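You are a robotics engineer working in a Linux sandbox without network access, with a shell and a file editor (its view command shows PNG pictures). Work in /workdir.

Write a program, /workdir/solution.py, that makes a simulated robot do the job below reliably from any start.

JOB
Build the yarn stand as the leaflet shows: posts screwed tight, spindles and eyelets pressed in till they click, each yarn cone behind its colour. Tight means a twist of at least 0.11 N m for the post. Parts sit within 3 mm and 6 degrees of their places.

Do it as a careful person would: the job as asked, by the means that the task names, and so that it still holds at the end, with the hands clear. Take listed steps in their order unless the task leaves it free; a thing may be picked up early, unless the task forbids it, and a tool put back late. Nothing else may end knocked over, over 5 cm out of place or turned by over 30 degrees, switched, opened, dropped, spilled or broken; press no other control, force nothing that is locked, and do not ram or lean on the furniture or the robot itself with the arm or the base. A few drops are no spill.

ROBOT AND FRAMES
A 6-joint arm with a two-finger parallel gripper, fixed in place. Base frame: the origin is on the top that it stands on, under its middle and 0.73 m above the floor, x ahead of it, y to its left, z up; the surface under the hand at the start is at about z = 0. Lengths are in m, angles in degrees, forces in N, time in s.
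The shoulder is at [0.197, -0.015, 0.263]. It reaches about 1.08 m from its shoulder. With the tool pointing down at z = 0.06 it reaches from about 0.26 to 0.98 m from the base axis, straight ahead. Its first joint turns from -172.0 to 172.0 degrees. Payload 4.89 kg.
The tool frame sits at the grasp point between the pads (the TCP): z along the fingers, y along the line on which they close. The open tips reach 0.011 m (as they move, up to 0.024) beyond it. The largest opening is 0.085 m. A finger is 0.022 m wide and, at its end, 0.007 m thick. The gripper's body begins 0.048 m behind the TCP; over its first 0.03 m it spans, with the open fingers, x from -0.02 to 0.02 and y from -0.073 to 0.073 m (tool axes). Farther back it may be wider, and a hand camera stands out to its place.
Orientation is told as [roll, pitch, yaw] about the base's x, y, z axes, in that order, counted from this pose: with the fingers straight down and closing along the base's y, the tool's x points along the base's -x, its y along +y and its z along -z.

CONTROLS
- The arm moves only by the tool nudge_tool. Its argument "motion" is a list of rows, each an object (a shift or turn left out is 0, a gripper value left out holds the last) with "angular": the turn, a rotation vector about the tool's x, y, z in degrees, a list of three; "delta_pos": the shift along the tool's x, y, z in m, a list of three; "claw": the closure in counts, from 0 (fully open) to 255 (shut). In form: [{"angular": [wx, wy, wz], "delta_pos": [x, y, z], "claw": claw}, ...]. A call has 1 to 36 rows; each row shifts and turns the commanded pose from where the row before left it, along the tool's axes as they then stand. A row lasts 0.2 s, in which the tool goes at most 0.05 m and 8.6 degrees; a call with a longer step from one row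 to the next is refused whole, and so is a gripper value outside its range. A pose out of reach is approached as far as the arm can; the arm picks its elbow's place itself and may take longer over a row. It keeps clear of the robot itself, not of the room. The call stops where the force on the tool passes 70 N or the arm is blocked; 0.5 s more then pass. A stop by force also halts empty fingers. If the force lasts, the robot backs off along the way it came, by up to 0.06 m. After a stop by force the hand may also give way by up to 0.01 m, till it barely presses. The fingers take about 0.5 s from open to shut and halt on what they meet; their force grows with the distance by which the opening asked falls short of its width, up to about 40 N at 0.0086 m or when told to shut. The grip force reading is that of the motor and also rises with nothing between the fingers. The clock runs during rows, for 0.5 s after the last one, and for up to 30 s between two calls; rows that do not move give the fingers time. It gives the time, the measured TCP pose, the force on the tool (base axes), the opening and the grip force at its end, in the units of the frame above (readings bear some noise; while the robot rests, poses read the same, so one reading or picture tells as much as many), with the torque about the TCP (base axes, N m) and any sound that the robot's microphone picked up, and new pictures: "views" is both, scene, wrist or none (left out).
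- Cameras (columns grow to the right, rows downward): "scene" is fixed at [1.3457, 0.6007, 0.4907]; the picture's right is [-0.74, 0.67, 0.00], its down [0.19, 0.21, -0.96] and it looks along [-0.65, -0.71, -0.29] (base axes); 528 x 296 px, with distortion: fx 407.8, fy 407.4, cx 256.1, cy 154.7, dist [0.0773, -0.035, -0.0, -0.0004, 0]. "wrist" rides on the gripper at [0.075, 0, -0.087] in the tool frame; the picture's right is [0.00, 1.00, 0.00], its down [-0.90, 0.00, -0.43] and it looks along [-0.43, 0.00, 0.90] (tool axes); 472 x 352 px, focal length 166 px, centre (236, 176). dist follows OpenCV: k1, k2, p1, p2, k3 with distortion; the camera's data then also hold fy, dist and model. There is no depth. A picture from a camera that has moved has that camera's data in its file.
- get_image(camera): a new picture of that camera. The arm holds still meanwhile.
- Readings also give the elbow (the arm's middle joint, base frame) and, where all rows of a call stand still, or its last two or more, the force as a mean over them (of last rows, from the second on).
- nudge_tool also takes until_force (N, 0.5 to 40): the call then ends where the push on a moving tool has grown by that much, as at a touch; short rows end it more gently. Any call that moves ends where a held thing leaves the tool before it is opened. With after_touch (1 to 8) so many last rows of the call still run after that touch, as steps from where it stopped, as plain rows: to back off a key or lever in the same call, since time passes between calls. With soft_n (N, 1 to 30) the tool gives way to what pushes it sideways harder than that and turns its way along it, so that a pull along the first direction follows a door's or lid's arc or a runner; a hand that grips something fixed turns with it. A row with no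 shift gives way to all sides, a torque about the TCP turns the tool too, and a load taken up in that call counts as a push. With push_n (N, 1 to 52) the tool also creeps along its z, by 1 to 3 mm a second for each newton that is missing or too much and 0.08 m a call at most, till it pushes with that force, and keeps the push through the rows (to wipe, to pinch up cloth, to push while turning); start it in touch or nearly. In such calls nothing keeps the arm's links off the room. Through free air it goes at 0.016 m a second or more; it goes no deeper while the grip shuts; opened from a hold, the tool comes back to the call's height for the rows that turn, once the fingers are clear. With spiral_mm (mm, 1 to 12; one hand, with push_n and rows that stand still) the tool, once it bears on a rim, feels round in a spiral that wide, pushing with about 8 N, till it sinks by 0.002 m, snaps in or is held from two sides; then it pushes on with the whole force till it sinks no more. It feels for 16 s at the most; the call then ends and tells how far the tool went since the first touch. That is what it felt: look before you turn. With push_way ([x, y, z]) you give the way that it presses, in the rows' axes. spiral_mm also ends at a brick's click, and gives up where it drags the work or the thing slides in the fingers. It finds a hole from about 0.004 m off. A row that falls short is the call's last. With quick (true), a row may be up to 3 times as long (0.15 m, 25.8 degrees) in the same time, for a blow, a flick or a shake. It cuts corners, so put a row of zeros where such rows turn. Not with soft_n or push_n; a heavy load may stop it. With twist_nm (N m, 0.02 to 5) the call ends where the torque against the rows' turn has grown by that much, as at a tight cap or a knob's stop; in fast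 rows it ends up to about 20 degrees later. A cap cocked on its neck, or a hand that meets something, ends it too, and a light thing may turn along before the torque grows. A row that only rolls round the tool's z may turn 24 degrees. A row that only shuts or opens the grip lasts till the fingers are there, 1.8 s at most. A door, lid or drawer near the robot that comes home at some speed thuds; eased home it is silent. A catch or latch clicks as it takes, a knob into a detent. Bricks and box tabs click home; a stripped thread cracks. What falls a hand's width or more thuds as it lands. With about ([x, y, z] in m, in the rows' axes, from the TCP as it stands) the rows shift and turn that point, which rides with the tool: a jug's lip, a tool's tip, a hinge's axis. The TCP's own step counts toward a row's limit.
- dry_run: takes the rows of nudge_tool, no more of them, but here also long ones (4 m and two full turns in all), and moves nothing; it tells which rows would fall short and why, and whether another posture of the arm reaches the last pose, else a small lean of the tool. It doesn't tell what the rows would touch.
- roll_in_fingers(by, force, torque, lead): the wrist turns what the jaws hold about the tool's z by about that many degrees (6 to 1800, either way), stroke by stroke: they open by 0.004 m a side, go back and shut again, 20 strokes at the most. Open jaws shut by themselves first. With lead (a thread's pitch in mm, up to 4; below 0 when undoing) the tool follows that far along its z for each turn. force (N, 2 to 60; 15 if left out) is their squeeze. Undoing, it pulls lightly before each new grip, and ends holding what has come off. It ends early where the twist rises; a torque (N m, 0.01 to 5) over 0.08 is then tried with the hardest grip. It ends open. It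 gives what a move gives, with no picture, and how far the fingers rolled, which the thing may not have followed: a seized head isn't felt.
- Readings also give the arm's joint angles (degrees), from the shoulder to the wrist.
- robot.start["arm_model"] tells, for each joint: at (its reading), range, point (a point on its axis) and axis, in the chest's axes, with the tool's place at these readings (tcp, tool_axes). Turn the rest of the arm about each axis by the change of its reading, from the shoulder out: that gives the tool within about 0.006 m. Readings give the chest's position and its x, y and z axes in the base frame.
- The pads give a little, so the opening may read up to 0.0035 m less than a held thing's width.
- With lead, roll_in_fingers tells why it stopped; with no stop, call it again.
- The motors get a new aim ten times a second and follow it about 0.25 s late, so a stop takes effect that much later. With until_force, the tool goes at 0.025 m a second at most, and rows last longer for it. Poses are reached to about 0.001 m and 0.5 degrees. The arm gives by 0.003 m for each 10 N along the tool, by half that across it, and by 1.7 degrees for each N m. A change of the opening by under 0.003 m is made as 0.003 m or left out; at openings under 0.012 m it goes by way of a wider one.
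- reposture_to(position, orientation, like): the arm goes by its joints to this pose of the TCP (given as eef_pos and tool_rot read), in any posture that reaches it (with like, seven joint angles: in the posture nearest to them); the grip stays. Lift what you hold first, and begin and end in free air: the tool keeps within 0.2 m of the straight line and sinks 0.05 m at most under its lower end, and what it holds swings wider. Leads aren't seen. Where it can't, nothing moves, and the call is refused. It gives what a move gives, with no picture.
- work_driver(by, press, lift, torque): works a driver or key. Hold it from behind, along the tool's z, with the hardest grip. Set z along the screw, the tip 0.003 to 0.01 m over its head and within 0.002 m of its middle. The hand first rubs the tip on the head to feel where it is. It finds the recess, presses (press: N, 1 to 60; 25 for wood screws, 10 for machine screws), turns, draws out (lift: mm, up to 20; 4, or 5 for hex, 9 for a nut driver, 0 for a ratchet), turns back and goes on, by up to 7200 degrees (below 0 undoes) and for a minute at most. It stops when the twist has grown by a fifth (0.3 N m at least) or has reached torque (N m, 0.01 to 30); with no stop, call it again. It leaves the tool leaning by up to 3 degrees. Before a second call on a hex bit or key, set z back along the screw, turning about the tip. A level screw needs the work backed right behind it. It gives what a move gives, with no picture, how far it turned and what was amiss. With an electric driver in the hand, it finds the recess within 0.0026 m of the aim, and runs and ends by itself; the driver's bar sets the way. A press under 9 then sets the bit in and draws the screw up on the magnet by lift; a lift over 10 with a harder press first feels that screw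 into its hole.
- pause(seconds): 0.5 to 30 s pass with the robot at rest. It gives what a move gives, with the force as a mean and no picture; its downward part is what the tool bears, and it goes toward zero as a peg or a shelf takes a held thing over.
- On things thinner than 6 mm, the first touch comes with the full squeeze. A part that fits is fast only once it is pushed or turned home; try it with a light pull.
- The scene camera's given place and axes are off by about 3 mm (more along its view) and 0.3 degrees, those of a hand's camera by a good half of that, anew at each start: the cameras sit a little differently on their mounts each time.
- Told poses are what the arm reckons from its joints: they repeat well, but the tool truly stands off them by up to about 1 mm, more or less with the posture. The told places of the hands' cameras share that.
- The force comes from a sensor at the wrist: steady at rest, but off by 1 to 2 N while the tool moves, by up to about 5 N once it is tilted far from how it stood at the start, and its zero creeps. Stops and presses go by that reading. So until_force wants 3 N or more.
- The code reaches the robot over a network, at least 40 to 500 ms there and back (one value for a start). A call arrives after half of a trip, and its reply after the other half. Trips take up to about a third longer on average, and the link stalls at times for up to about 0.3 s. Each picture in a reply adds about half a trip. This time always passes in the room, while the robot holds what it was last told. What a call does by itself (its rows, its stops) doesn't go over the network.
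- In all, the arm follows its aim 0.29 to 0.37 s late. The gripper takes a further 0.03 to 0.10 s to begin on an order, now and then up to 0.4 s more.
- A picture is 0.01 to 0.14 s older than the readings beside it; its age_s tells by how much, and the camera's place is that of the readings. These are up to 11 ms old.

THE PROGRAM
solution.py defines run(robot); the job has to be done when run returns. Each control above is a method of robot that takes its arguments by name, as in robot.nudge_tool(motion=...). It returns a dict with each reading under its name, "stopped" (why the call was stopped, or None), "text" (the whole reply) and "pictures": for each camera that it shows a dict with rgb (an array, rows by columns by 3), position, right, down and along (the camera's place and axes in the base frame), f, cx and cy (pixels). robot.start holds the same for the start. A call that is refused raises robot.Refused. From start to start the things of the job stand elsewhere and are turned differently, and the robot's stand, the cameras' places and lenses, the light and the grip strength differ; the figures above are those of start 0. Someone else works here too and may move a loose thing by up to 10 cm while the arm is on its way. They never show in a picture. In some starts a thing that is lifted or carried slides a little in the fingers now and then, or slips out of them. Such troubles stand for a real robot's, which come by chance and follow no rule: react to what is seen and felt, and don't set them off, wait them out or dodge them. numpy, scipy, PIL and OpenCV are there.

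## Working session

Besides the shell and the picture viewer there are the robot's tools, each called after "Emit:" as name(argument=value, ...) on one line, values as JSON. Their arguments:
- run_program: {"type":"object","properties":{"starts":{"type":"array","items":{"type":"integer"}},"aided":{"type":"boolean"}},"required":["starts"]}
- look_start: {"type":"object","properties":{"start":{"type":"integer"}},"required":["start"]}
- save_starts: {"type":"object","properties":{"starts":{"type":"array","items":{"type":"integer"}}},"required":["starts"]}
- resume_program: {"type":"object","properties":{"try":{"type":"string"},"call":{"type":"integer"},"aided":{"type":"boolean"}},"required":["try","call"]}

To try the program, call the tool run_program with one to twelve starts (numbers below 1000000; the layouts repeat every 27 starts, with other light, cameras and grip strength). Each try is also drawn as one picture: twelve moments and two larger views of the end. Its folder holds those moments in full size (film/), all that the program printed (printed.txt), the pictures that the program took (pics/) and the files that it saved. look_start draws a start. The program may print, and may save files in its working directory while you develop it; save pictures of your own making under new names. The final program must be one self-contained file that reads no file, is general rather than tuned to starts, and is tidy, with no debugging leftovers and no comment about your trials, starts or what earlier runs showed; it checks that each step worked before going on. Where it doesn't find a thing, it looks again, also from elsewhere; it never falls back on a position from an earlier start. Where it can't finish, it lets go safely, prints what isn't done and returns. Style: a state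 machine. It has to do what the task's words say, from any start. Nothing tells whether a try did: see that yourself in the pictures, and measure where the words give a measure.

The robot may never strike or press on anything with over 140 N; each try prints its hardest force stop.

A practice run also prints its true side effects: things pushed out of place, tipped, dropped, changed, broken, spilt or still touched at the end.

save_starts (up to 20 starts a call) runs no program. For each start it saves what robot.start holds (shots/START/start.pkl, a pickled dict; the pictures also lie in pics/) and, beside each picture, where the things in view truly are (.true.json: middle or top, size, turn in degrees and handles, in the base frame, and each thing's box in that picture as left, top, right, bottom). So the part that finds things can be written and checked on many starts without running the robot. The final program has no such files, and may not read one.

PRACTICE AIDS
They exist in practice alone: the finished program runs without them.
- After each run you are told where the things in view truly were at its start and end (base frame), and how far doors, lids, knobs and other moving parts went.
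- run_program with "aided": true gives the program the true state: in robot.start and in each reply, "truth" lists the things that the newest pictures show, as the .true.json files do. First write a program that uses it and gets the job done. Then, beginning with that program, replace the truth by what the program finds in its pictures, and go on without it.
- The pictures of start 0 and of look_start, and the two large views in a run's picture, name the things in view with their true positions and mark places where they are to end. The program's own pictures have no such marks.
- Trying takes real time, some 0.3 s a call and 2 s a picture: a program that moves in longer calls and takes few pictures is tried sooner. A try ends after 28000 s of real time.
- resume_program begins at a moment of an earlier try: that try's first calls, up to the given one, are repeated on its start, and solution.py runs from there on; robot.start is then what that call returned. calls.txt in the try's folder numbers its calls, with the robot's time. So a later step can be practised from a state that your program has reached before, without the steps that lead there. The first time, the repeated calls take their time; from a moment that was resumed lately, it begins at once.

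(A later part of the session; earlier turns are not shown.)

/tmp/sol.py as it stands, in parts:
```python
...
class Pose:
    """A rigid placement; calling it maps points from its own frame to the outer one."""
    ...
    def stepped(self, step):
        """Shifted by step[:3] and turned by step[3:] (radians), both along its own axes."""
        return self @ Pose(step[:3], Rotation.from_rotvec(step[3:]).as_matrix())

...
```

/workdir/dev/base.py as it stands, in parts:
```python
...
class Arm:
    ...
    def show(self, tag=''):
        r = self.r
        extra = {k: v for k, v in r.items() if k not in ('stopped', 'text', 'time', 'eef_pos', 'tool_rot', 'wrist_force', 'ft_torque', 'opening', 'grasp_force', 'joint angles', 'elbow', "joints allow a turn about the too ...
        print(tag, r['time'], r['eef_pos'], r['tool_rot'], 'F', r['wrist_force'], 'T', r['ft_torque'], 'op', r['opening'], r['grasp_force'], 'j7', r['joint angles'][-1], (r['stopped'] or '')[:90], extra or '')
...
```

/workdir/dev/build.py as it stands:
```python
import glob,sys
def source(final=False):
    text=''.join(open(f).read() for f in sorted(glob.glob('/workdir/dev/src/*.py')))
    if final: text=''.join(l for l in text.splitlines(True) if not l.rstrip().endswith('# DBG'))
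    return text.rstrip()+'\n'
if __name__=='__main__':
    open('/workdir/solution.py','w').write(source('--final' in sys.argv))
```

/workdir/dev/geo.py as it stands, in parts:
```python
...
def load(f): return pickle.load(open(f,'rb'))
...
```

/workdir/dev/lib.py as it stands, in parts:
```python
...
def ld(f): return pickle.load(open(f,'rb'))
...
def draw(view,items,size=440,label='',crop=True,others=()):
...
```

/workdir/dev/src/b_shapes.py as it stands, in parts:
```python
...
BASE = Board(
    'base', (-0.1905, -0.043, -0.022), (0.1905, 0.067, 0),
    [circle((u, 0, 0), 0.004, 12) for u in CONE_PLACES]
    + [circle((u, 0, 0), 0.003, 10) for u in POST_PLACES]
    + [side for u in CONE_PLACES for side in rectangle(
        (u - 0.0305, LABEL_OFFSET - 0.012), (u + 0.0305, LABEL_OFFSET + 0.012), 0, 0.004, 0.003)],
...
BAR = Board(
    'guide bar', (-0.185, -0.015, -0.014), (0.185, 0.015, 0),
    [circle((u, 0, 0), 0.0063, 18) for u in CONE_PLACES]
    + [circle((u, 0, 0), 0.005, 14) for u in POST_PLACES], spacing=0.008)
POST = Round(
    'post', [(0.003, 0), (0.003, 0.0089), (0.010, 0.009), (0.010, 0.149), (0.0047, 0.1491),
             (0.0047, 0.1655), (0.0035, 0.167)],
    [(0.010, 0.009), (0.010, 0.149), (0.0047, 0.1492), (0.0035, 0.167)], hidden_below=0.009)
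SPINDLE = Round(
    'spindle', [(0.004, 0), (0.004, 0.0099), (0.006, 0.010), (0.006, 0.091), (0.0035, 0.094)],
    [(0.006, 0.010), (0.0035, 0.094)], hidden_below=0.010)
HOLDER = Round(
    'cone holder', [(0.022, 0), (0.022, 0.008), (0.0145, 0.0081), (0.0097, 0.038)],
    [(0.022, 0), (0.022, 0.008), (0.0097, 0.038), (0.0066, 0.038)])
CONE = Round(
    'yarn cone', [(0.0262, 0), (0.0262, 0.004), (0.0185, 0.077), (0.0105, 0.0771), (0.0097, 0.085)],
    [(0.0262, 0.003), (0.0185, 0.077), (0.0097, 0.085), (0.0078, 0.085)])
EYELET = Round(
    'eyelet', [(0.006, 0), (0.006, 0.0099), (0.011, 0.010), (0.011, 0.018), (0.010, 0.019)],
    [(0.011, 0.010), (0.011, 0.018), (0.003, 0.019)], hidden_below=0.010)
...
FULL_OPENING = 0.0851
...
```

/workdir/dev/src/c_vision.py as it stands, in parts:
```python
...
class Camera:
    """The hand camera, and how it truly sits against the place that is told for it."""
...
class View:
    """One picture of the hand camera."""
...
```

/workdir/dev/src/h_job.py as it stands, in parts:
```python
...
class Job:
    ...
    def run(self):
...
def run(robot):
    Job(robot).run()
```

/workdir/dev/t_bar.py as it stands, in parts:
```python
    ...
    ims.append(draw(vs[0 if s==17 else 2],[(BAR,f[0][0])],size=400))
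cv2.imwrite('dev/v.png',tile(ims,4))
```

Emit:
run_program(starts=[1,6,9,17], aided=true)

```text
start 1: the program ran to its end; ended at 403 s after 278 calls; force stops 0; side effects: none; picture: runs/014_start1/film.png
truly, at the start (base frame, m): cone holder middle [0.398, -0.115, 0.027], turned 112.0 degrees; yarn cone middle [0.965, -0.342, 0.051], turned -180.0 degrees; cone holder middle [0.227, -0.378, 0.019], turned -134.0 degrees; yarn cone middle [0.88, -0.242, 0.051], turned -180.0 degrees; cone holder middle [0.312, -0.532, 0.019], turned 88.0 degrees; yarn cone middle [0.88, -0.342, 0.051], turned -180.0 degrees; cone holder middle [0.33, -0.328, 0.027], turned -109.0 degrees; yarn cone middle [0.965, -0.242, 0.051], turned -180.0 degrees; guide bar middle [0.635, -0.157, 0.015], turned -180.0 degrees; post middle [0.79, -0.387, 0.095], turned -180.0 degrees; post middle [0.72, -0.387, 0.095], turned -180.0 degrees; cone spindle middle [0.395, -0.172, 0.057], turned -180.0 degrees; cone spindle middle [0.395, -0.242, 0.057], turned -180.0 degrees; cone spindle middle [0.335, -0.172, 0.057], turned -180.0 degrees; cone spindle middle [0.335, -0.242, 0.057], turned -180.0 degrees; eyelet middle [0.985, -0.16, 0.02], turned -180.0 degrees
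truly, at the end (base frame, m): cone holder middle [0.745, -0.279, 0.049], turned 153.0 degrees; yarn cone middle [0.965, -0.342, 0.051], turned -180.0 degrees; yarn cone middle [0.88, -0.242, 0.051], turned -180.0 degrees; cone holder middle [0.312, -0.532, 0.019], turned 88.0 degrees; yarn cone middle [0.88, -0.342, 0.051], turned -180.0 degrees; cone holder middle [0.33, -0.328, 0.027], turned -109.0 degrees; yarn cone middle [0.965, -0.242, 0.051], turned -180.0 degrees; guide bar middle [0.635, -0.157, 0.015], turned -180.0 degrees; post middle [0.472, -0.281, 0.105], turned 178.0 degrees; post middle [0.808, -0.278, 0.105], turned -161.0 degrees; cone spindle middle [0.745, -0.279, 0.065], turned 171.0 degrees; cone spindle middle [0.515, -0.257, 0.036], turned -97.0 degrees; cone spindle middle [0.335, -0.172, 0.057], turned -180.0 degrees; cone spindle middle [0.335, -0.242, 0.057], turned -180.0 degrees; eyelet middle [0.985, -0.16, 0.02], turned -180.0 degrees; eyelet middle [0.945, -0.16, 0.02], turned -180.0 degrees
 grasp value 0.0182 tilt 14 op 0.060 roll 1 span 0.799
   #58 refit yarn cone q 0.49 [-0.14  0.05  0.02  0.    0.    0.  ] err [ 0.95 -0.4  -0.43]
   found yarn cone 0.55(0.966 -0.242) 0.53(0.880 -0.342) 0.49(0.966 -0.342) 0.38(0.880 -0.247) 0.19(0.923 -0.212)
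   grasp value 0.0182 tilt 14 op 0.060 roll 1 span 0.799
   #59 refit yarn cone q 0.49 [0.09 0.26 0.01 0.   0.   0.  ] err [ 0.99 -0.24 -0.46]
   found yarn cone 0.57(0.966 -0.242) 0.54(0.880 -0.342) 0.49(0.966 -0.342) 0.46(0.881 -0.241) 0.17(0.922 -0.212)
   found yarn cone 0.83(0.881 -0.342) 0.75(0.881 -0.241) 0.72(0.966 -0.242) 0.62(0.967 -0.343) 0.40(0.540 -0.238)
   grasp value 0.0171 tilt 14 op 0.060 roll 1 span 0.800
   #64 refit yarn cone q 0.54 [-0.78  0.37 -0.02  0.    0.    0.  ] err [ 0.91 -0.13 -0.42]
   found yarn cone 0.55(0.880 -0.342) 0.54(0.966 -0.242) 0.53(0.966 -0.342) 0.25(0.877 -0.258) 0.20(0.922 -0.213)
   grasp value 0.0183 tilt 14 op 0.060 roll 1 span 0.799
   #65 refit yarn cone q 0.53 [0.25 0.13 0.04 0.   0.   0.  ] err [ 1.16 -0.11 -0.46]
   found yarn cone 0.56(0.966 -0.241) 0.55(0.880 -0.342) 0.54(0.966 -0.342) 0.28(0.879 -0.251) 0.18(0.923 -0.212)
   grasp value 0.0183 tilt 14 op 0.060 roll 1 span 0.799
   #66 refit yarn cone q 0.55 [0.08 0.   0.04 0.   0.   0.  ] err [ 1.25 -0.04 -0.4 ]
   found yarn cone 0.56(0.966 -0.241) 0.54(0.966 -0.342) 0.53(0.880 -0.342) 0.39(0.880 -0.247) 0.19(0.922 -0.212)
   grasp value 0.0183 tilt 14 op 0.060 roll 1 span 0.799
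   #67 refit yarn cone q 0.54 [-0.01  0.22  0.04  0.    0.    0.  ] err [ 1.24  0.14 -0.39]
   found yarn cone 0.55(0.966 -0.342) 0.55(0.966 -0.241) 0.54(0.880 -0.342) 0.38(0.880 -0.247) 0.17(0.923 -0.212)
   grasp value 0.0183 tilt 14 op 0.060 roll 1 span 0.799
   #68 refit yarn cone q 0.53 [-0.97 -0.88  0.03  0.    0.    0.  ] err [ 0.29 -0.76 -0.39]
   found yarn cone 0.57(0.880 -0.342) 0.55(0.966 -0.242) 0.54(0.965 -0.343) 0.46(0.881 -0.241) 0.15(0.923 -0.203)
   grasp value 0.0183 tilt 14 op 0.060 roll 1 span 0.799
   #69 refit yarn cone q 0.54 [0.33 0.19 0.05 0.   0.   0.  ] err [ 0.65 -0.57 -0.4 ]
   found yarn cone 0.54(0.966 -0.242) 0.54(0.966 -0.343) 0.53(0.880 -0.342) 0.14(0.924 -0.209)
   TROUBLE no white yarn cone was found
 398.9 RETRY 
 401.6 FINISH 
Stopped, because no white yarn cone was found. Not done:
  white yarn cone at +105 mm from the middle of the base
  guide bar at +0 mm from the middle of the base
  eyelet at +105 mm from the middle of the base
  eyelet at +35 mm from the middle of the base

start 6: the program ran to its end; ended at 513 s after 280 calls; force stops 0; side effects: none; picture: runs/014_start6/film.png
truly, at the start (base frame, m): cone holder middle [0.452, -0.429, 0.027], turned 125.0 degrees; yarn cone middle [0.915, -0.392, 0.051], turned 180.0 degrees; cone holder middle [0.4, -0.155, 0.026], turned 6.0 degrees; yarn cone middle [0.83, -0.292, 0.051], turned 180.0 degrees; cone holder middle [0.168, -0.396, 0.019], turned -16.0 degrees; yarn cone middle [0.83, -0.392, 0.051], turned 180.0 degrees; cone holder middle [0.224, -0.281, 0.027], turned 21.0 degrees; yarn cone middle [0.915, -0.292, 0.051], turned 180.0 degrees; guide bar middle [0.706, -0.153, 0.012], turned 0.0 degrees; post middle [0.74, -0.437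, 0.095], turned 180.0 degrees; post middle [0.67, -0.437, 0.095], turned 180.0 degrees; cone spindle middle [0.345, -0.222, 0.057], turned 180.0 degrees; cone spindle middle [0.345, -0.292, 0.057], turned 180.0 degrees; cone spindle middle [0.285, -0.222, 0.057], turned 180.0 degrees; cone spindle middle [0.285, -0.292, 0.057], turned 180.0 degrees; eyelet middle [0.935, -0.21, 0.02], turned 180.0 degrees
truly, at the end (base frame, m): cone holder middle [0.695, -0.331, 0.049], turned 106.0 degrees; yarn cone middle [0.915, -0.392, 0.051], turned 180.0 degrees; cone holder middle [0.4, -0.154, 0.025], turned 6.0 degrees; yarn cone middle [0.83, -0.292, 0.051], turned 180.0 degrees; cone holder middle [0.168, -0.396, 0.019], turned -16.0 degrees; yarn cone middle [0.83, -0.392, 0.051], turned 180.0 degrees; cone holder middle [0.224, -0.281, 0.027], turned 21.0 degrees; yarn cone middle [0.915, -0.292, 0.051], turned 180.0 degrees; guide bar middle [0.706, -0.153, 0.012], turned 0.0 degrees; post middle [0.422, -0.33, 0.105], turned 155.0 degrees; post middle [0.758, -0.33, 0.105], turned -170.0 degrees; cone spindle middle [0.345, -0.222, 0.057], turned 180.0 degrees; cone spindle middle [0.695, -0.33, 0.065], turned -110.0 degrees; cone spindle middle [0.285, -0.222, 0.057], turned 180.0 degrees; cone spindle middle [0.285, -0.292, 0.057], turned 180.0 degrees; eyelet middle [0.935, -0.21, 0.02], turned 180.0 degrees
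.393) 0.55(0.915 -0.393) 0.54(0.830 -0.292) 0.15(0.778 -0.335)
   grasp value 0.0191 tilt 14 op 0.060 roll -66 span 0.798
   #51 refit yarn cone q 0.55 [-0.22  0.26  0.05  0.    0.    0.  ] err [-0.05 -0.8  -0.43]
   found yarn cone 0.65(0.915 -0.291) 0.54(0.829 -0.393) 0.54(0.915 -0.393) 0.53(0.830 -0.292) 0.17(0.780 -0.335)
   grasp value 0.0191 tilt 14 op 0.060 roll -66 span 0.797
   #52 refit yarn cone q 0.52 [ 0.17 -0.22  0.08  0.    0.    0.  ] err [ 0.15 -0.99 -0.39]
   found yarn cone 0.64(0.915 -0.291) 0.54(0.829 -0.292) 0.52(0.829 -0.393) 0.52(0.915 -0.393) 0.15(0.778 -0.368)
   grasp value 0.0192 tilt 14 op 0.060 roll -66 span 0.798
   #53 refit yarn cone q 0.51 [0.13 0.07 0.1  0.   0.   0.  ] err [ 0.31 -0.89 -0.33]
   found yarn cone 0.63(0.915 -0.291) 0.56(0.830 -0.292) 0.56(0.830 -0.393) 0.51(0.915 -0.393) 0.14(0.776 -0.335)
   grasp value 0.0192 tilt 14 op 0.060 roll -66 span 0.798
   #54 refit yarn cone q 0.52 [-0.05 -0.08  0.09  0.    0.    0.  ] err [ 0.33 -0.94 -0.3 ]
   found yarn cone 0.66(0.915 -0.291) 0.57(0.830 -0.393) 0.55(0.830 -0.292) 0.52(0.915 -0.393) 0.15(0.776 -0.336)
   grasp value 0.0192 tilt 14 op 0.060 roll -66 span 0.798
   #55 refit yarn cone q 0.48 [-0.21  0.2   0.05  0.    0.    0.  ] err [ 0.19 -0.72 -0.36]
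   found yarn cone 0.63(0.915 -0.291) 0.56(0.829 -0.393) 0.54(0.830 -0.292) 0.48(0.915 -0.393) 0.15(0.780 -0.335)
   found yarn cone 0.84(0.830 -0.293) 0.75(0.830 -0.393) 0.68(0.916 -0.394) 0.67(0.916 -0.293) 0.43(0.876 -0.199)
   grasp value 0.0186 tilt 14 op 0.060 roll 7 span 0.774
   #60 refit yarn cone q 0.58 [-0.08  1.26  0.    0.    0.    0.  ] err [ 0.51 -0.44 -0.3 ]
 491.1 TAKE 
   #61 refit yarn cone q 0.49 [0.29 0.03 0.21 0.   0.   0.  ] err [ 0.75 -0.61 -0.09]
   TROUBLE the yarn cone is no longer between the fingers
 495.9 RETRY 
 499.9 FIND white yarn cone at +105 mm from the middle of the base
   grasp value 0.0186 tilt 14 op 0.060 roll 7 span 0.773
   #62 refit yarn cone q 0.62 [-0.01 -0.01  0.01  0.    0.    0.  ] err [ 0.49 -0.45 -0.29]
 502.2 TAKE 
   #63 refit yarn cone q 0.48 [ 0.52 -0.02 -0.01  0.    0.    0.  ] err [ 0.87 -0.79 -0.3 ]
   TROUBLE the yarn cone is no longer between the fingers
 506.9 RETRY 
 510.8 FINISH 
Stopped, because the yarn cone is no longer between the fingers. Not done:
  white yarn cone at +105 mm from the middle of the base
  guide bar at +0 mm from the middle of the base
  eyelet at +105 mm from the middle of the base
  eyelet at +35 mm from the middle of the base

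start 9: the program ran to its end; ended at 386 s after 265 calls; force stops 0; side effects: none; picture: runs/014_start9/film.png
truly, at the start (base frame, m): cone holder middle [0.286, -0.381, 0.027], turned -164.0 degrees; yarn cone middle [0.865, -0.342, 0.051], turned -180.0 degrees; cone holder middle [0.102, -0.246, 0.019], turned 67.0 degrees; yarn cone middle [0.78, -0.242, 0.051], turned -180.0 degrees; cone holder middle [0.564, -0.406, 0.027], turned 6.0 degrees; yarn cone middle [0.78, -0.342, 0.051], turned -180.0 degrees; cone holder middle [0.24, -0.491, 0.019], turned -97.0 degrees; yarn cone middle [0.865, -0.242, 0.051], turned -180.0 degrees; guide bar middle [0.513, -0.143, 0.015], turned -12.0 degrees; post middle [0.69, -0.387, 0.095], turned -180.0 degrees; post middle [0.62, -0.387, 0.095], turned -180.0 degrees; cone spindle middle [0.295, -0.172, 0.057], turned -180.0 degrees; cone spindle middle [0.295, -0.242, 0.057], turned -180.0 degrees; cone spindle middle [0.235, -0.172, 0.057], turned -180.0 degrees; cone spindle middle [0.235, -0.242, 0.057], turned -180.0 degrees; eyelet middle [0.885, -0.16, 0.02], turned -180.0 degrees
truly, at the end (base frame, m): cone holder middle [0.286, -0.381, 0.027], turned -164.0 degrees; yarn cone middle [0.865, -0.312, 0.051], turned -180.0 degrees; cone holder middle [0.102, -0.246, 0.019], turned 67.0 degrees; yarn cone middle [0.78, -0.242, 0.051], turned 180.0 degrees; cone holder middle [0.644, -0.28, 0.049], turned 47.0 degrees; yarn cone middle [0.78, -0.342, 0.051], turned 180.0 degrees; cone holder middle [0.24, -0.491, 0.019], turned -97.0 degrees; yarn cone middle [0.865, -0.242, 0.051], turned 180.0 degrees; guide bar middle [0.513, -0.143, 0.015], turned -12.0 degrees; post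 middle [0.371, -0.281, 0.105], turned 164.0 degrees; post middle [0.707, -0.279, 0.105], turned -161.0 degrees; cone spindle middle [0.295, -0.172, 0.057], turned 180.0 degrees; cone spindle middle [0.644, -0.28, 0.065], turned 169.0 degrees; cone spindle middle [0.235, -0.172, 0.057], turned 180.0 degrees; cone spindle middle [0.235, -0.242, 0.057], turned 180.0 degrees; eyelet middle [0.885, -0.16, 0.02], turned 180.0 degrees
.060 roll 80 span 0.756
   #54 refit yarn cone q 0.51 [-0.26  0.15  0.08  0.    0.    0.  ] err [-0.29  0.36 -0.32]
   found yarn cone 0.57(0.779 -0.241) 0.51(0.865 -0.312) 0.43(0.865 -0.241) 0.24(0.884 -0.191) 0.20(0.724 -0.260)
   grasp value 0.0230 tilt 0 op 0.060 roll 80 span 0.755
   #55 refit yarn cone q 0.50 [0.47 0.01 0.08 0.   0.   0.  ] err [ 0.15  0.35 -0.33]
   found yarn cone 0.56(0.779 -0.241) 0.51(0.865 -0.312) 0.43(0.865 -0.242) 0.25(0.884 -0.187) 0.22(0.724 -0.260)
   found yarn cone 0.77(0.780 -0.342) 0.69(0.780 -0.241) 0.62(0.865 -0.242) 0.60(0.865 -0.313) 0.39(0.286 -0.186)
   grasp value 0.0232 tilt 0 op 0.060 roll 80 span 0.756
   #60 refit yarn cone q 0.52 [-0.57  1.6   0.06  0.    0.    0.  ] err [-0.09  0.57 -0.36]
   found yarn cone 0.57(0.779 -0.241) 0.52(0.865 -0.311) 0.47(0.865 -0.241) 0.22(0.884 -0.190) 0.19(0.725 -0.260)
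   grasp value 0.0232 tilt 0 op 0.060 roll 80 span 0.755
   #61 refit yarn cone q 0.54 [-0.08  0.04  0.09  0.    0.    0.  ] err [-0.17  0.58 -0.35]
   found yarn cone 0.56(0.779 -0.241) 0.54(0.865 -0.311) 0.43(0.865 -0.241) 0.24(0.884 -0.191) 0.21(0.728 -0.255)
   grasp value 0.0232 tilt 0 op 0.060 roll 80 span 0.755
   #62 refit yarn cone q 0.54 [ 0.01 -0.02  0.07  0.    0.    0.  ] err [-0.15  0.53 -0.33]
   found yarn cone 0.56(0.779 -0.241) 0.54(0.865 -0.312) 0.41(0.865 -0.241) 0.24(0.884 -0.191) 0.23(0.723 -0.260)
   grasp value 0.0232 tilt 0 op 0.060 roll 80 span 0.755
   #63 refit yarn cone q 0.51 [-0.03 -0.18  0.05  0.    0.    0.  ] err [-0.17  0.32 -0.36]
   found yarn cone 0.56(0.779 -0.241) 0.51(0.865 -0.312) 0.41(0.865 -0.242) 0.21(0.860 -0.186) 0.19(0.725 -0.261)
   grasp value 0.0232 tilt 0 op 0.060 roll 80 span 0.755
   #64 refit yarn cone q 0.49 [-0.13 -0.03  0.05  0.    0.    0.  ] err [-0.32  0.26 -0.4 ]
   found yarn cone 0.56(0.779 -0.241) 0.49(0.865 -0.312) 0.42(0.865 -0.242) 0.22(0.884 -0.191) 0.19(0.723 -0.260)
   grasp value 0.0232 tilt 0 op 0.060 roll 80 span 0.755
   #65 refit yarn cone q 0.51 [0.01 0.11 0.08 0.   0.   0.  ] err [-0.33  0.35 -0.37]
   found yarn cone 0.57(0.779 -0.242) 0.52(0.865 -0.312) 0.41(0.865 -0.242) 0.25(0.884 -0.191) 0.19(0.724 -0.260)
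   TROUBLE no white yarn cone was found
 381.4 RETRY 
 384.2 FINISH 
Stopped, because no white yarn cone was found. Not done:
  white yarn cone at +105 mm from the middle of the base
  guide bar at +0 mm from the middle of the base
  eyelet at +105 mm from the middle of the base
  eyelet at +35 mm from the middle of the base

start 17: the program ran to its end; ended at 468 s after 284 calls; force stops 0; side effects: none; picture: runs/014_start17/film.png
truly, at the start (base frame, m): cone holder middle [0.665, 0.03, 0.027], turned 125.0 degrees; yarn cone middle [0.853, 0.299, 0.051], turned -135.0 degrees; cone holder middle [0.274, -0.129, 0.023], turned 106.0 degrees; yarn cone middle [0.723, 0.31, 0.051], turned -135.0 degrees; cone holder middle [0.578, -0.292, 0.019], turned 42.0 degrees; yarn cone middle [0.793, 0.239, 0.051], turned -135.0 degrees; cone holder middle [0.357, -0.321, 0.019], turned 80.0 degrees; yarn cone middle [0.783, 0.37, 0.051], turned -135.0 degrees; guide bar middle [0.289, 0.171, 0.007], turned -153.0 degrees; post middle [0.762, 0.144, 0.095], turned -135.0 degrees; post middle [0.712, 0.094, 0.095], turned -135.0 degrees; cone spindle middle [0.33, 0.016, 0.057], turned -135.0 degrees; cone spindle middle [0.38, -0.033, 0.057], turned -135.0 degrees; cone spindle middle [0.288, -0.026, 0.057], turned -135.0 degrees; cone spindle middle [0.337, -0.076, 0.057], turned -135.0 degrees; eyelet middle [0.739, 0.442, 0.02], turned -135.0 degrees
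truly, at the end (base frame, m): cone holder middle [0.652, 0.187, 0.049], turned 153.0 degrees; yarn cone middle [0.853, 0.299, 0.051], turned -135.0 degrees; cone holder middle [0.274, -0.129, 0.023], turned 106.0 degrees; yarn cone middle [0.723, 0.31, 0.051], turned -135.0 degrees; cone holder middle [0.578, -0.292, 0.019], turned 42.0 degrees; yarn cone middle [0.793, 0.239, 0.051], turned -135.0 degrees; cone holder middle [0.357, -0.321, 0.019], turned 80.0 degrees; yarn cone middle [0.783, 0.37, 0.051], turned -135.0 degrees; guide bar middle [0.289, 0.171, 0.007], turned -153.0 degrees; post middle [0.46, -0.006, 0.105], turned -154.0 degrees; post middle [0.697, 0.232, 0.105], turned -113.0 degrees; cone spindle middle [0.33, 0.016, 0.057], turned -135.0 degrees; cone spindle middle [0.653, 0.187, 0.065], turned -60.0 degrees; cone spindle middle [0.288, -0.026, 0.057], turned -135.0 degrees; cone spindle middle [0.337, -0.076, 0.057], turned -135.0 degrees; eyelet middle [0.739, 0.442, 0.02], turned -135.0 degrees
239 tilt 0 op 0.060 roll 2 span 0.741
   #57 refit yarn cone q 0.50 [-0.34  0.54  0.08  0.    0.    0.  ] err [ 0.34  1.21 -0.35]
   found yarn cone 0.61(0.793 0.239) 0.61(0.782 0.371) 0.51(0.853 0.300) 0.49(0.722 0.311) 0.21(0.733 0.388)
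   grasp value 0.0239 tilt 0 op 0.060 roll 2 span 0.740
   #58 refit yarn cone q 0.50 [-0.05 -0.05  0.09  0.    0.    0.  ] err [ 0.3   1.22 -0.32]
   found yarn cone 0.61(0.782 0.371) 0.60(0.793 0.239) 0.50(0.853 0.300) 0.49(0.722 0.311) 0.25(0.734 0.389)
   grasp value 0.0239 tilt 0 op 0.060 roll 2 span 0.740
   #59 refit yarn cone q 0.54 [-0.15  0.16  0.06  0.    0.    0.  ] err [ 0.17  1.36 -0.34]
   found yarn cone 0.63(0.782 0.371) 0.63(0.793 0.239) 0.54(0.853 0.300) 0.50(0.722 0.311) 0.23(0.734 0.389)
   found yarn cone 0.85(0.723 0.310) 0.76(0.794 0.239) 0.70(0.783 0.371) 0.67(0.854 0.300) 0.44(0.873 0.027)
   grasp value 0.0239 tilt 0 op 0.060 roll 2 span 0.741
   #64 refit yarn cone q 0.53 [-0.8   0.45  0.1   0.    0.    0.  ] err [ 0.43  1.53 -0.25]
   found yarn cone 0.60(0.782 0.371) 0.60(0.793 0.239) 0.53(0.853 0.301) 0.50(0.722 0.311) 0.23(0.735 0.388)
   grasp value 0.0239 tilt 0 op 0.060 roll 2 span 0.741
   #65 refit yarn cone q 0.54 [-0.01 -0.29  0.08  0.    0.    0.  ] err [ 0.49  1.21 -0.31]
   found yarn cone 0.62(0.782 0.371) 0.60(0.793 0.239) 0.53(0.854 0.300) 0.49(0.722 0.311) 0.25(0.721 0.369)
   grasp value 0.0239 tilt 0 op 0.060 roll 2 span 0.741
   #66 refit yarn cone q 0.53 [-0.13 -0.15  0.11  0.    0.    0.  ] err [ 0.39  1.02 -0.3 ]
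   found yarn cone 0.61(0.793 0.239) 0.61(0.782 0.371) 0.52(0.853 0.300) 0.50(0.722 0.310) 0.24(0.734 0.388)
   grasp value 0.0239 tilt 0 op 0.060 roll 2 span 0.740
   #67 refit yarn cone q 0.54 [0.11 0.53 0.12 0.   0.   0.  ] err [ 0.55  1.45 -0.26]
   found yarn cone 0.61(0.782 0.371) 0.60(0.793 0.239) 0.54(0.854 0.300) 0.50(0.722 0.311) 0.30(0.736 0.390)
   grasp value 0.0239 tilt 0 op 0.060 roll 2 span 0.741
   #68 refit yarn cone q 0.55 [ 0.02 -0.13  0.1   0.    0.    0.  ] err [ 0.63  1.34 -0.28]
 457.8 TAKE 
   #69 refit yarn cone q 0.49 [-0.1  -0.53 -0.04  0.    0.    0.  ] err [ 0.62  0.8  -0.32]
   TROUBLE the yarn cone is no longer between the fingers
 462.1 RETRY 
 465.5 FINISH 
Stopped, because the yarn cone is no longer between the fingers. Not done:
  white yarn cone at +105 mm from the middle of the base
  guide bar at +0 mm from the middle of the base
  eyelet at +105 mm from the middle of the base
  eyelet at +35 mm from the middle of the base
```

```bash
cd /workdir; sed -n '1,175p' runs/014_start1/printed.txt | cut -c1-150
```

```text
   0.0 SURVEY 
   #1 spot base base q 0.84 [0. 0. 0. 0. 0. 0.]  
   found post 0.81(0.720 -0.388) 0.74(0.790 -0.388) 0.35(0.398 -0.165)
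   found spindle 0.83(0.396 -0.242) 0.80(0.335 -0.242) 0.80(0.396 -0.172) 0.77(0.335 -0.172) 0.50(0.900 -0.166)
   found cone holder 0.84(0.399 -0.115) 0.83(0.330 -0.328) 0.72(0.227 -0.379) 0.68(0.312 -0.532)
   found yarn cone 0.83(0.881 -0.243) 0.80(0.881 -0.343) 0.70(0.966 -0.243) 0.68(0.966 -0.343) 0.39(0.735 -0.442)
   found guide bar 0.93(0.635 -0.158) 0.70(0.705 -0.158)
   found eyelet 0.76(0.905 -0.161) 0.74(0.865 -0.161) 0.67(0.946 -0.162) 0.62(0.985 -0.161) 0.57(0.763 -0.492)
survey [ 0.64 -0.28  0.03] 0.89 ['white', 'red', 'black', 'yellow'] [ 2.36 -1.84 -0.8  -0.59 -1.72 -0.93]
  38.4 NEXT_STEP 
  38.4 FIND post at +168 mm from the middle of the base
   grasp value 0.0231 tilt 0 op 0.040 roll -61 span 0.667
   #9 refit post q 0.75 [-0.73  0.79  0.03  0.    0.    0.  ] err [-0.43 -0.18 -0.38]
  42.1 TAKE 
   #10 refit post q 0.69 [-0.08 -0.04  0.    0.    0.    0.  ] err [-0.49 -0.24 -0.38]
   grasp miss [ 0.31 -0.28  0.4 ]
   gripped 0.0201 37.5 [-0.02  0.15  0.96] [-0.04 -0.03  0.04]
  50.1 CARRY 
   placing value 0.0240
   in hand kept 0.81 slid 0.82 [ 0.39  0.24  1.71 -0.   -0.55  0.  ]
   #11 hand post q 0.81 [ 0.45  0.21  0.62  0.01 -0.16  0.  ] err [-0.45  0.06  0.31]
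   #11 base base q 0.81 [-0.16  0.53 -0.    0.   -0.   -0.01]  
  52.7 INSERT 
   in hand kept 0.83 slid 0.83 [-0.07  0.02  0.91 -0.04 -0.35  0.  ]
   #12 hand post q 0.83 [ 0.06  0.01  0.14 -0.04 -0.12 -0.  ] err [-0.82 -0.38  0.35]
   #12 base base q 0.84 [-0.35  0.15 -0.   -0.   -0.    0.04]  
   line up [-0.41  0.91]   line up [-0.11  0.01]   line up [-0.01 -0.19]
   probe [0. 0.] height 4.9 miss [-0.42 -0.21] [0.2 0.1 0.7]
  59.8 SCREW 
   turned 223 z 4.2 [ 1.1 -2.3  3.5] [0.09 0.13 0.05] 
   turned 326 z 1.2 [-1.2  0.5  5.5] [-0.01  0.14  0.04] 
   turned 326 z -0.1 [-1.1 -0.9  3.6] [0.12 0.05 0.03] 
   turned 325 z 0.1 [-1.1  0.2  3.6] [0.02 0.05 0.04] 
   turned 210 z -1.3 [-0.6  0.6  3.9] [-0.02  0.1   0.04] 
   turned 16 z -1.3 [-0.7  0.5  0. ] [-0.04 -0.05 -0.13] stopped in row 5: the torque grew by the
   turned 1 z -1.3 [-0.1 -0.1  0.2] [0.01 0.01 0.17] 
   turned 2 z -1.3 [ 0.  -0.3 -0.1] [0.04 0.01 0.19] 
   turned 2 z -1.3 [ 0.2  0.  -0.1] [0.   0.02 0.19] 
   total turn 1426
 121.3 CHECK 
   #13 base base q 0.91 [ 1.18  0.07 -0.   -0.   -0.    0.14]  
   #13 check post q 0.76 [-0.03  0.28  0.88  0.03  0.13  0.  ] err [-0.17  0.07  0.41]
 124.6 NEXT_STEP 
 124.6 FIND post at -168 mm from the middle of the base
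   grasp value 0.0239 tilt 0 op 0.040 roll 73 span 0.728
   #14 refit post q 0.86 [-0.06  0.79 -0.    0.    0.    0.  ] err [ 0.21 -0.37 -0.37]
 126.2 TAKE 
   #15 refit post q 0.77 [-0.06  0.13  0.    0.    0.    0.  ] err [ 0.35 -0.36 -0.37]
   grasp miss [-0.07  1.2  -0.21]
   #16 refit post q 0.78 [ 0.42  0.17 -0.    0.    0.    0.  ] err [ 0.36 -0.81 -0.37]
   grasp miss [-0.52 -0.36 -0.01]
   gripped 0.0201 37.0 [ 0.38 -0.1   0.3 ] [0.01 0.08 0.02]
 135.3 CARRY 
   placing value 0.0240
   in hand kept 0.77 slid 0.79 [-0.53  0.28  1.57 -0.03 -0.38  0.  ]
   #17 hand post q 0.77 [-0.26  0.23  0.3  -0.03  0.1   0.  ] err [ 0.46 -0.77  0.03]
   #17 base base q 0.90 [-0.01 -0.21  0.    0.    0.    0.  ]  
 138.7 INSERT 
   in hand kept 0.77 slid 0.82 [-1.07  0.04  1.34 -0.03 -0.29  0.  ]
   #18 hand post q 0.77 [-0.38  0.02  0.04 -0.02  0.08  0.  ] err [ 0.6  -0.39  0.14]
   #18 base base q 0.87 [-0.14 -0.05  0.   -0.    0.    0.01]  
   line up [-0.08  2.27]   line up [-0.78  1.07]   line up [0.42 0.37]
   probe [0. 0.] height 4.4 miss [0.32 0.07] [0.3 0.1 0.3]
 145.6 SCREW 
   turned 93 z 4.2 [0.1 0.1 2.7] [0.04 0.02 0.04] 
   turned 326 z 2.2 [ 4.1 -1.4  4.1] [0.07 0.05 0.04] 
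   turned 327 z 1.0 [-0.4  0.4  2.6] [ 0.02 -0.02  0.05] 
   turned 326 z 1.2 [-1.4  0.7  4.9] [0.04 0.02 0.05] 
   turned 129 z -0.5 [-0.5  0.6  4.6] [0.09 0.09 0.03] 
   turned 198 z -0.8 [-1.4  0.6  5.4] [0.05 0.06 0.03] 
   turned 28 z -0.2 [0.1 0.  0.1] [-0.01  0.   -0.11] stopped in row 6: the torque grew by the
   turned 1 z -0.2 [ 0.4 -0.3 -0.4] [0.05 0.07 0.16] 
   turned 2 z -0.2 [-0.2 -0.4 -0.5] [ 0.05 -0.01  0.17] 
   turned 2 z -0.2 [-0.2  0.  -0.5] [-0.01  0.01  0.18] 
   total turn 1427
 213.3 CHECK 
   #19 base base q 0.82 [-0.35 -0.85 -0.    0.    0.    0.36]  
   #19 check post q 0.80 [ 0.47 -0.13  1.43 -0.    0.36 -0.  ] err [-0.27 -0.98  0.88]
 216.4 NEXT_STEP 
 216.4 FIND spindle at +105 mm from the middle of the base
   grasp value 0.0205 tilt 0 op 0.032 roll -15 span 0.298
   #20 refit spindle q 0.71 [-0.15 -0.74 -0.03  0.    0.    0.  ]  
 221.7 TAKE 
   #21 refit spindle q 0.77 [ 0.47  0.3  -0.06  0.    0.    0.  ]  
   grasp miss [ 0.05 -0.72 -0.17]
   gripped 0.0119 37.6 [0.54 0.12 0.02] [0.02 0.08 0.04]
 229.3 CARRY 
   placing value 0.0115
   ! 231.8 thud stopped in row 9: the held thing left the tool; the commanded pose is now the measured one
   TROUBLE the spindle slipped out of the fingers
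 231.8 RETRY 
 234.5 FIND spindle at +105 mm from the middle of the base
   grasp value 0.0219 tilt 0 op 0.032 roll -15 span 0.299
   #22 refit spindle q 0.19 [ 1.42  1.66 -0.    0.    0.    0.  ]  
   found spindle 0.87(0.335 -0.242) 0.78(0.335 -0.172) 0.72(0.396 -0.172) 0.39(0.521 -0.221) 0.21(0.510 -0.236)
   found spindle 0.86(0.335 -0.242) 0.82(0.335 -0.172) 0.64(0.396 -0.172) 0.40(0.526 -0.219) 0.37(0.536 -0.234)
   grasp value 0.0224 tilt 0 op 0.032 roll -18 span 0.260
   #24 refit spindle q 0.82 [ 0.29  0.12 -0.05  0.    0.    0.  ]  
 240.3 TAKE 
   #25 refit spindle q 0.78 [-0.2  -0.06 -0.12  0.    0.    0.  ]  
   grasp miss [0.22 0.01 0.05]
   gripped 0.0119 37.3 [ 0.13 -0.18  0.2 ] [-0.02  0.04  0.04]
 247.9 CARRY 
   placing value 0.0111
   in hand kept 0.62 slid 0.67 [ 1.81  0.46 -1.06  0.09 -0.21 -0.  ]
   #26 hand spindle q 0.62 [ 0.29  0.33  0.06  0.04 -0.1  -0.  ]  
   #26 base base q 0.88 [ 0.1   0.02 -0.    0.    0.   -0.07]  
 251.5 INSERT 
   in hand kept 0.69 slid 0.68 [-1.86 -0.04  0.37 -0.02  0.91 -0.  ]
   #27 hand spindle q 0.69 [ 0.17  0.03  0.04  0.02 -0.08  0.  ]  
   #27 base base q 0.84 [-0.19  0.14 -0.    0.   -0.   -0.05]  
   line up [ 0.   -0.23]   line up [-0.2  -0.03]   line up [-0.1  -0.33]
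   probe [0. 0.] height -0.6 miss [-0.45  0.44] [ 2.1 -0.3  2.6]
 259.0 PRESS 
   press 4.0 z 0.6 [-0.2 -0.7 10.8] []
   press 6.5 z 0.4 [-1.2  0.6 15.4] []
   press 9.0 z 0.3 [-0.7  1.3 21.1] []
   press 11.5 z 0.3 [-1.6  1.4 25. ] []
   ! 264.8 snap None
   press 14.0 z -0.5 [-2.3  2.  27.3] ['snap']
 266.0 CHECK 
   #28 base base q 0.87 [ 0.08 -0.    0.   -0.    0.    0.03]  
   #28 check spindle q 0.66 [ 0.2  -0.03 -1.53  0.06 -0.09  0.  ]  
 269.7 NEXT_STEP 
 269.7 FIND cone holder at +105 mm from the middle of the base
   grasp value 0.0229 tilt 0 op 0.044 roll -41 span 0.234
   #29 refit cone holder q 0.79 [-0.32  0.19 -1.81  0.   -0.    0.  ] err [ 0.31 -0.02 -0.15]
 273.5 TAKE 
   #30 refit cone holder q 0.76 [-0.08  0.07  0.03 -0.   -0.   -0.  ] err [ 0.23  0.05 -0.12]
   grasp miss [-0.03  0.65  0.02]
   gripped 0.0221 33.5 [ 0.31 -0.09  0.28] [0.02 0.04 0.02]
 280.6 CARRY 
   placing value 0.0056
   in hand kept 0.70 slid 0.70 [ 0.05  0.13  1.32 -0.01 -1.47 -0.  ]
   #31 hand cone holder q 0.70 [ 0.18  0.12  0.16 -0.01 -0.21  0.  ] err [ 0.44  0.43 -0.51]
   #31 base base q 0.85 [ 0.14 -0.07  0.    0.   -0.    0.09]  
 284.0 INSERT 
   in hand kept 0.65 slid 0.67 [ 0.02  0.03  0.77 -0.05 -1.06  0.  ]
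   #32 hand cone holder q 0.65 [ 0.07  0.04  0.03 -0.03 -0.18 -0.  ] err [ 0.24  0.28 -0.23]
   #32 base base q 0.84 [-0.38 -0.2  -0.   -0.   -0.   -0.06]  
   line up [-0.35 -0.63]   line up [0.35 0.47]   line up [-0.55  0.17]
   probe [0. 0.] height 63.2 miss [-0.25  0.47] [0.5 0.  0.2]
 292.1 LOWER 
   lowered height 0.4 [ 0.5 -0.1  1.2] [0.07 0.1  0.02]
 297.0 CHECK 
   #33 base base q 0.80 [-0.11  0.02  0.   -0.   -0.   -0.  ]  
   #33 check cone holder q 0.64 [-0.54 -0.39  0.18  0.3  -0.62  0.  ] err [-0.29 -0.78  0.2 ]
 299.7 NEXT_STEP 
 299.7 FIND white yarn cone at +105 mm from the middle of the base
   grasp value 0.0172 tilt 14 op 0.060 roll 1 span 0.799
   #34 refit yarn cone q 0.55 [-0.04  1.34  0.06  0.    0.    0.  ] err [ 0.87 -0.07 -0.32]
   found yarn cone 0.56(0.966 -0.242) 0.55(0.966 -0.342) 0.54(0.880 -0.342) 0.49(0.881 -0.243) 0.17(0.921 -0.204)
   grasp value 0.0182 tilt 14 op 0.060 roll 1 span 0.799
   #35 refit yarn cone q 0.54 [-0.64 -0.46  0.02  0.    0.    0.  ] err [ 0.21 -0.52 -0.41]
   found yarn cone 0.55(0.966 -0.242) 0.55(0.965 -0.343) 0.53(0.880 -0.342) 0.18(0.923 -0.211) 0.14(0.827 -0.346)
   grasp value 0.0182 tilt 14 op 0.060 roll 1 span 0.798
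   #36 refit yarn cone q 0.54 [0.5  0.51 0.02 0.   0.   0.  ] err [ 0.74 -0.03 -0.44]
   found yarn cone 0.56(0.966 -0.242) 0.54(0.966 -0.342) 0.52(0.880 -0.342) 0.15(0.923 -0.214)
   grasp value 0.0182 tilt 14 op 0.060 roll 1 span 0.799
   #37 refit yarn cone q 0.53 [-0.3  -0.36  0.02  0.    0.    0.  ] err [ 0.41 -0.39 -0.44]
   found yarn cone 0.55(0.966 -0.242) 0.53(0.880 -0.342) 0.53(0.965 -0.342) 0.22(0.878 -0.258) 0.16(0.922 -0.211)
   grasp value 0.0182 tilt 14 op 0.060 roll 1 span 0.798
   #38 refit yarn cone q 0.47 [ 0.51 -0.02  0.02  0.    0.    0.  ] err [ 0.88 -0.4  -0.44]
   found yarn cone 0.57(0.966 -0.241) 0.54(0.880 -0.342) 0.47(0.966 -0.342) 0.24(0.879 -0.258) 0.14(0.924 -0.209)
   grasp value 0.0182 tilt 14 op 0.060 roll 1 span 0.799
   #39 refit yarn cone q 0.49 [-0.18  0.03 -0.01  0.    0.    0.  ] err [ 0.67 -0.43 -0.46]
   found yarn cone 0.55(0.966 -0.242) 0.54(0.880 -0.342) 0.49(0.881 -0.241) 0.49(0.966 -0.342)
   found yarn cone 0.85(0.881 -0.242) 0.67(0.880 -0.343) 0.67(0.966 -0.242) 0.66(0.966 -0.343) 0.33(0.524 -0.240)
   grasp value 0.0180 tilt 14 op 0.060 roll 1 span 0.799
   #44 refit yarn cone q 0.50 [0.02 0.97 0.03 0.   0.   0.  ] err [ 0.74 -0.44 -0.32]
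   found yarn cone 0.57(0.966 -0.241) 0.53(0.880 -0.342) 0.50(0.881 -0.243) 0.50(0.966 -0.343) 0.14(0.922 -0.211)
   grasp value 0.0182 tilt 14 op 0.060 roll 1 span 0.799
   #45 refit yarn cone q 0.47 [-0.1   0.22 -0.03  0.    0.    0.  ] err [ 0.75 -0.28 -0.5 ]
   found yarn cone 0.56(0.966 -0.242) 0.54(0.880 -0.342) 0.47(0.881 -0.241) 0.47(0.966 -0.342)
   grasp value 0.0182 tilt 14 op 0.060 roll 1 span 0.799
```

```bash
cd /workdir && grep -h "in hand\|!\|probe\|total turn\|placing\|route\|dry" runs/014_start{6,9,17}/printed.txt | cut -c1-130; grep -n "refit yarn" runs/014_start9/printed.txt | head -3
cat > dev/show.py <<'EOF'
# usage: show.py run number[:label] ...   draws noted fits
from lib import *
import json
SHN={s.name:s for s in (POST,SPINDLE,HOLDER,CONE,EYELET,BAR,BASE)}
def runview(run,n,notes=None):
    notes=notes or ld(run+'/notes.pkl')
    f=sorted(glob.glob(run+'/pics/*_wrist.json'))[n]; j=json.load(open(f))
    j['rgb']=cv2.imread(f.replace('.json','.png'))[:,:,::-1]
    ns=[x for x in notes['notes'] if x[0]==n]
    cam=Camera(); cam.gains=notes['gains']; cam.error=Pose().stepped((ns or notes['notes'][-1:])[0][7])
    v=View(j,ns[0][6] if ns else FULL_OPENING,cam); v.number=n; v.truth=ns[0][10] if ns else None
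    return v,ns
if __name__=='__main__':
    ims=[]
    for a in sys.argv[1:]:
        if a.startswith('runs'): run=a; continue
        n,_,lab=a.partition(':'); v,ns=runview(run,int(n))
        items=[(SHN[x[2]],Pose(x[3],x[4])) for x in ns if x[1].startswith(lab.replace('full','')) ]
        ims.append(draw(v,items,size=400,label=f'{run[5:]} {a}',crop=lab!='full' and bool(items)))
    cv2.imwrite('dev/v.png',tile(ims,4))
EOF
python dev/show.py runs/014_start1 34 35 22:full 27:hand runs/014_start6 60 61 runs/014_start9 54 runs/014_start17 69
```

```text
   placing value 0.0240
   in hand kept 0.80 slid 0.79 [ 0.71  0.25  1.73 -0.   -0.57  0.  ]
   in hand kept 0.77 slid 0.77 [ 0.31 -0.08  0.83 -0.06 -0.43  0.  ]
   probe [0. 0.] height 5.2 miss [-0.44 -0.11] [-0.5 -0.2  0.7]
   total turn 1423
   placing value 0.0239
   in hand kept 0.79 slid 0.81 [-0.06  0.52  0.64  0.07 -0.77 -0.  ]
   in hand kept 0.76 slid 0.77 [ 0.05  0.07  1.09  0.01 -0.47 -0.  ]
   probe [0. 0.] height 5.1 miss [-0.37 -0.17] [-0.3 -0.3 -2.2]
   total turn 1438
   placing value 0.0112
   in hand kept 0.68 slid 0.67 [-0.9   0.26  0.36 -0.01  0.5  -0.  ]
   in hand kept 0.73 slid 0.74 [ 0.77  0.12 -0.14  0.01 -0.35 -0.  ]
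   probe [0. 0.] height 8.1 miss [-0.29 -0.2 ] [ 0.4  0.4 -0.6]
   probe [0. 0.] height -0.5 miss [-0.39 -0.04] [1.1 1.8 2.7]
   ! 313.2 snap None
   placing value 0.0052
   in hand kept 0.71 slid 0.72 [ 0.36  0.16  0.63 -0.03 -0.96  0.  ]
   in hand kept 0.70 slid 0.71 [-0.07  0.08  0.58 -0.04 -0.68  0.  ]
   probe [0. 0.] height 62.4 miss [-0.09 -0.8 ] [-0.6  0.1  0.1]
   placing value 0.0240
   in hand kept 0.76 slid 0.77 [-0.05 -0.37  1.21 -0.08 -0.25 -0.  ]
   in hand kept 0.77 slid 0.77 [ 0.15  0.04  0.62  0.01 -0.38  0.  ]
   probe [0. 0.] height 4.9 miss [-0.4  -0.69] [ 0.4  0.1 -2.5]
   total turn 1427
   placing value 0.0240
   in hand kept 0.73 slid 0.74 [-0.66  0.15  1.51  0.1  -0.38 -0.  ]
   in hand kept 0.72 slid 0.74 [-0.24  0.19  2.06  0.04 -0.75 -0.  ]
   probe [0. 0.] height 4.7 miss [0.09 0.2 ] [0.4 1.8 0.4]
   total turn 1422
   placing value 0.0121
   in hand kept 0.59 slid 0.63 [ 0.24 -0.04  1.28  0.07 -1.08 -0.  ]
   in hand kept 0.60 slid 0.64 [-0.11 -0.34  2.38 -0.09 -1.6   0.  ]
   probe [0. 0.] height -0.6 miss [-0.68  0.12] [-0.7  0.2 -0.4]
   ! 247.4 snap None
   placing value 0.0060
   in hand kept 0.73 slid 0.73 [-0.53 -0.15  1.64  0.02 -1.23 -0.  ]
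   in hand kept 0.68 slid 0.72 [-0.21 -0.    1.12  0.01 -1.07 -0.  ]
   probe [0. 0.] height 63.6 miss [-0.37 -0.61] [-0.2  0.5 -0.1]
   placing value 0.0240
   in hand kept 0.83 slid 0.83 [ 0.88  0.45  1.77  0.11 -0.59 -0.  ]
   in hand kept 0.80 slid 0.82 [-0.15  0.09  1.72  0.04 -0.45  0.  ]
   probe [0. 0.] height 5.3 miss [ 0.33 -0.1 ] [ 0.6  0.2 -1.6]
   total turn 1425
   placing value 0.0239
   in hand kept 0.78 slid 0.81 [-0.39  0.26  1.93 -0.   -0.47 -0.  ]
   in hand kept 0.79 slid 0.81 [-0.07  0.04  1.49 -0.01 -0.6  -0.  ]
   probe [0. 0.] height 4.9 miss [ 0.51 -0.19] [-1.1  1.6 -0.9]
   total turn 1429
   placing value 0.0117
   in hand kept 0.58 slid 0.60 [ 1.35  0.16 -0.14 -0.04 -0.42 -0.  ]
   in hand kept 0.74 slid 0.73 [ 0.92 -0.03 -0.08 -0.03 -0.49  0.  ]
   probe [0. 0.] height 9.7 miss [-0.05 -0.19] [-0.5  1.8  0.1]
   probe [0. 0.] height -0.4 miss [-0.64  0.04] [-0.9  0.7  2.4]
   ! 279.6 snap None
   placing value 0.0070
   in hand kept 0.71 slid 0.71 [ 0.08  0.22  1.27  0.04 -1.19 -0.  ]
   in hand kept 0.70 slid 0.71 [-0.3   0.05  1.39  0.05 -1.22 -0.  ]
   probe [0. 0.] height 64.6 miss [-0.09 -0.14] [2.5 0.4 1.3]
139:   #30 refit yarn cone q 0.49 [-0.59  1.4   0.09  0.    0.    0.  ] err [-0.56 -0.54 -0.22]
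142:   #31 refit yarn cone q 0.51 [ 0.12 -0.22  0.09  0.    0.    0.  ] err [-0.36 -0.81 -0.31]
145:   #32 refit yarn cone q 0.47 [-0.6  -0.05  0.09  0.    0.    0.  ] err [-0.87 -0.84 -0.31]
```

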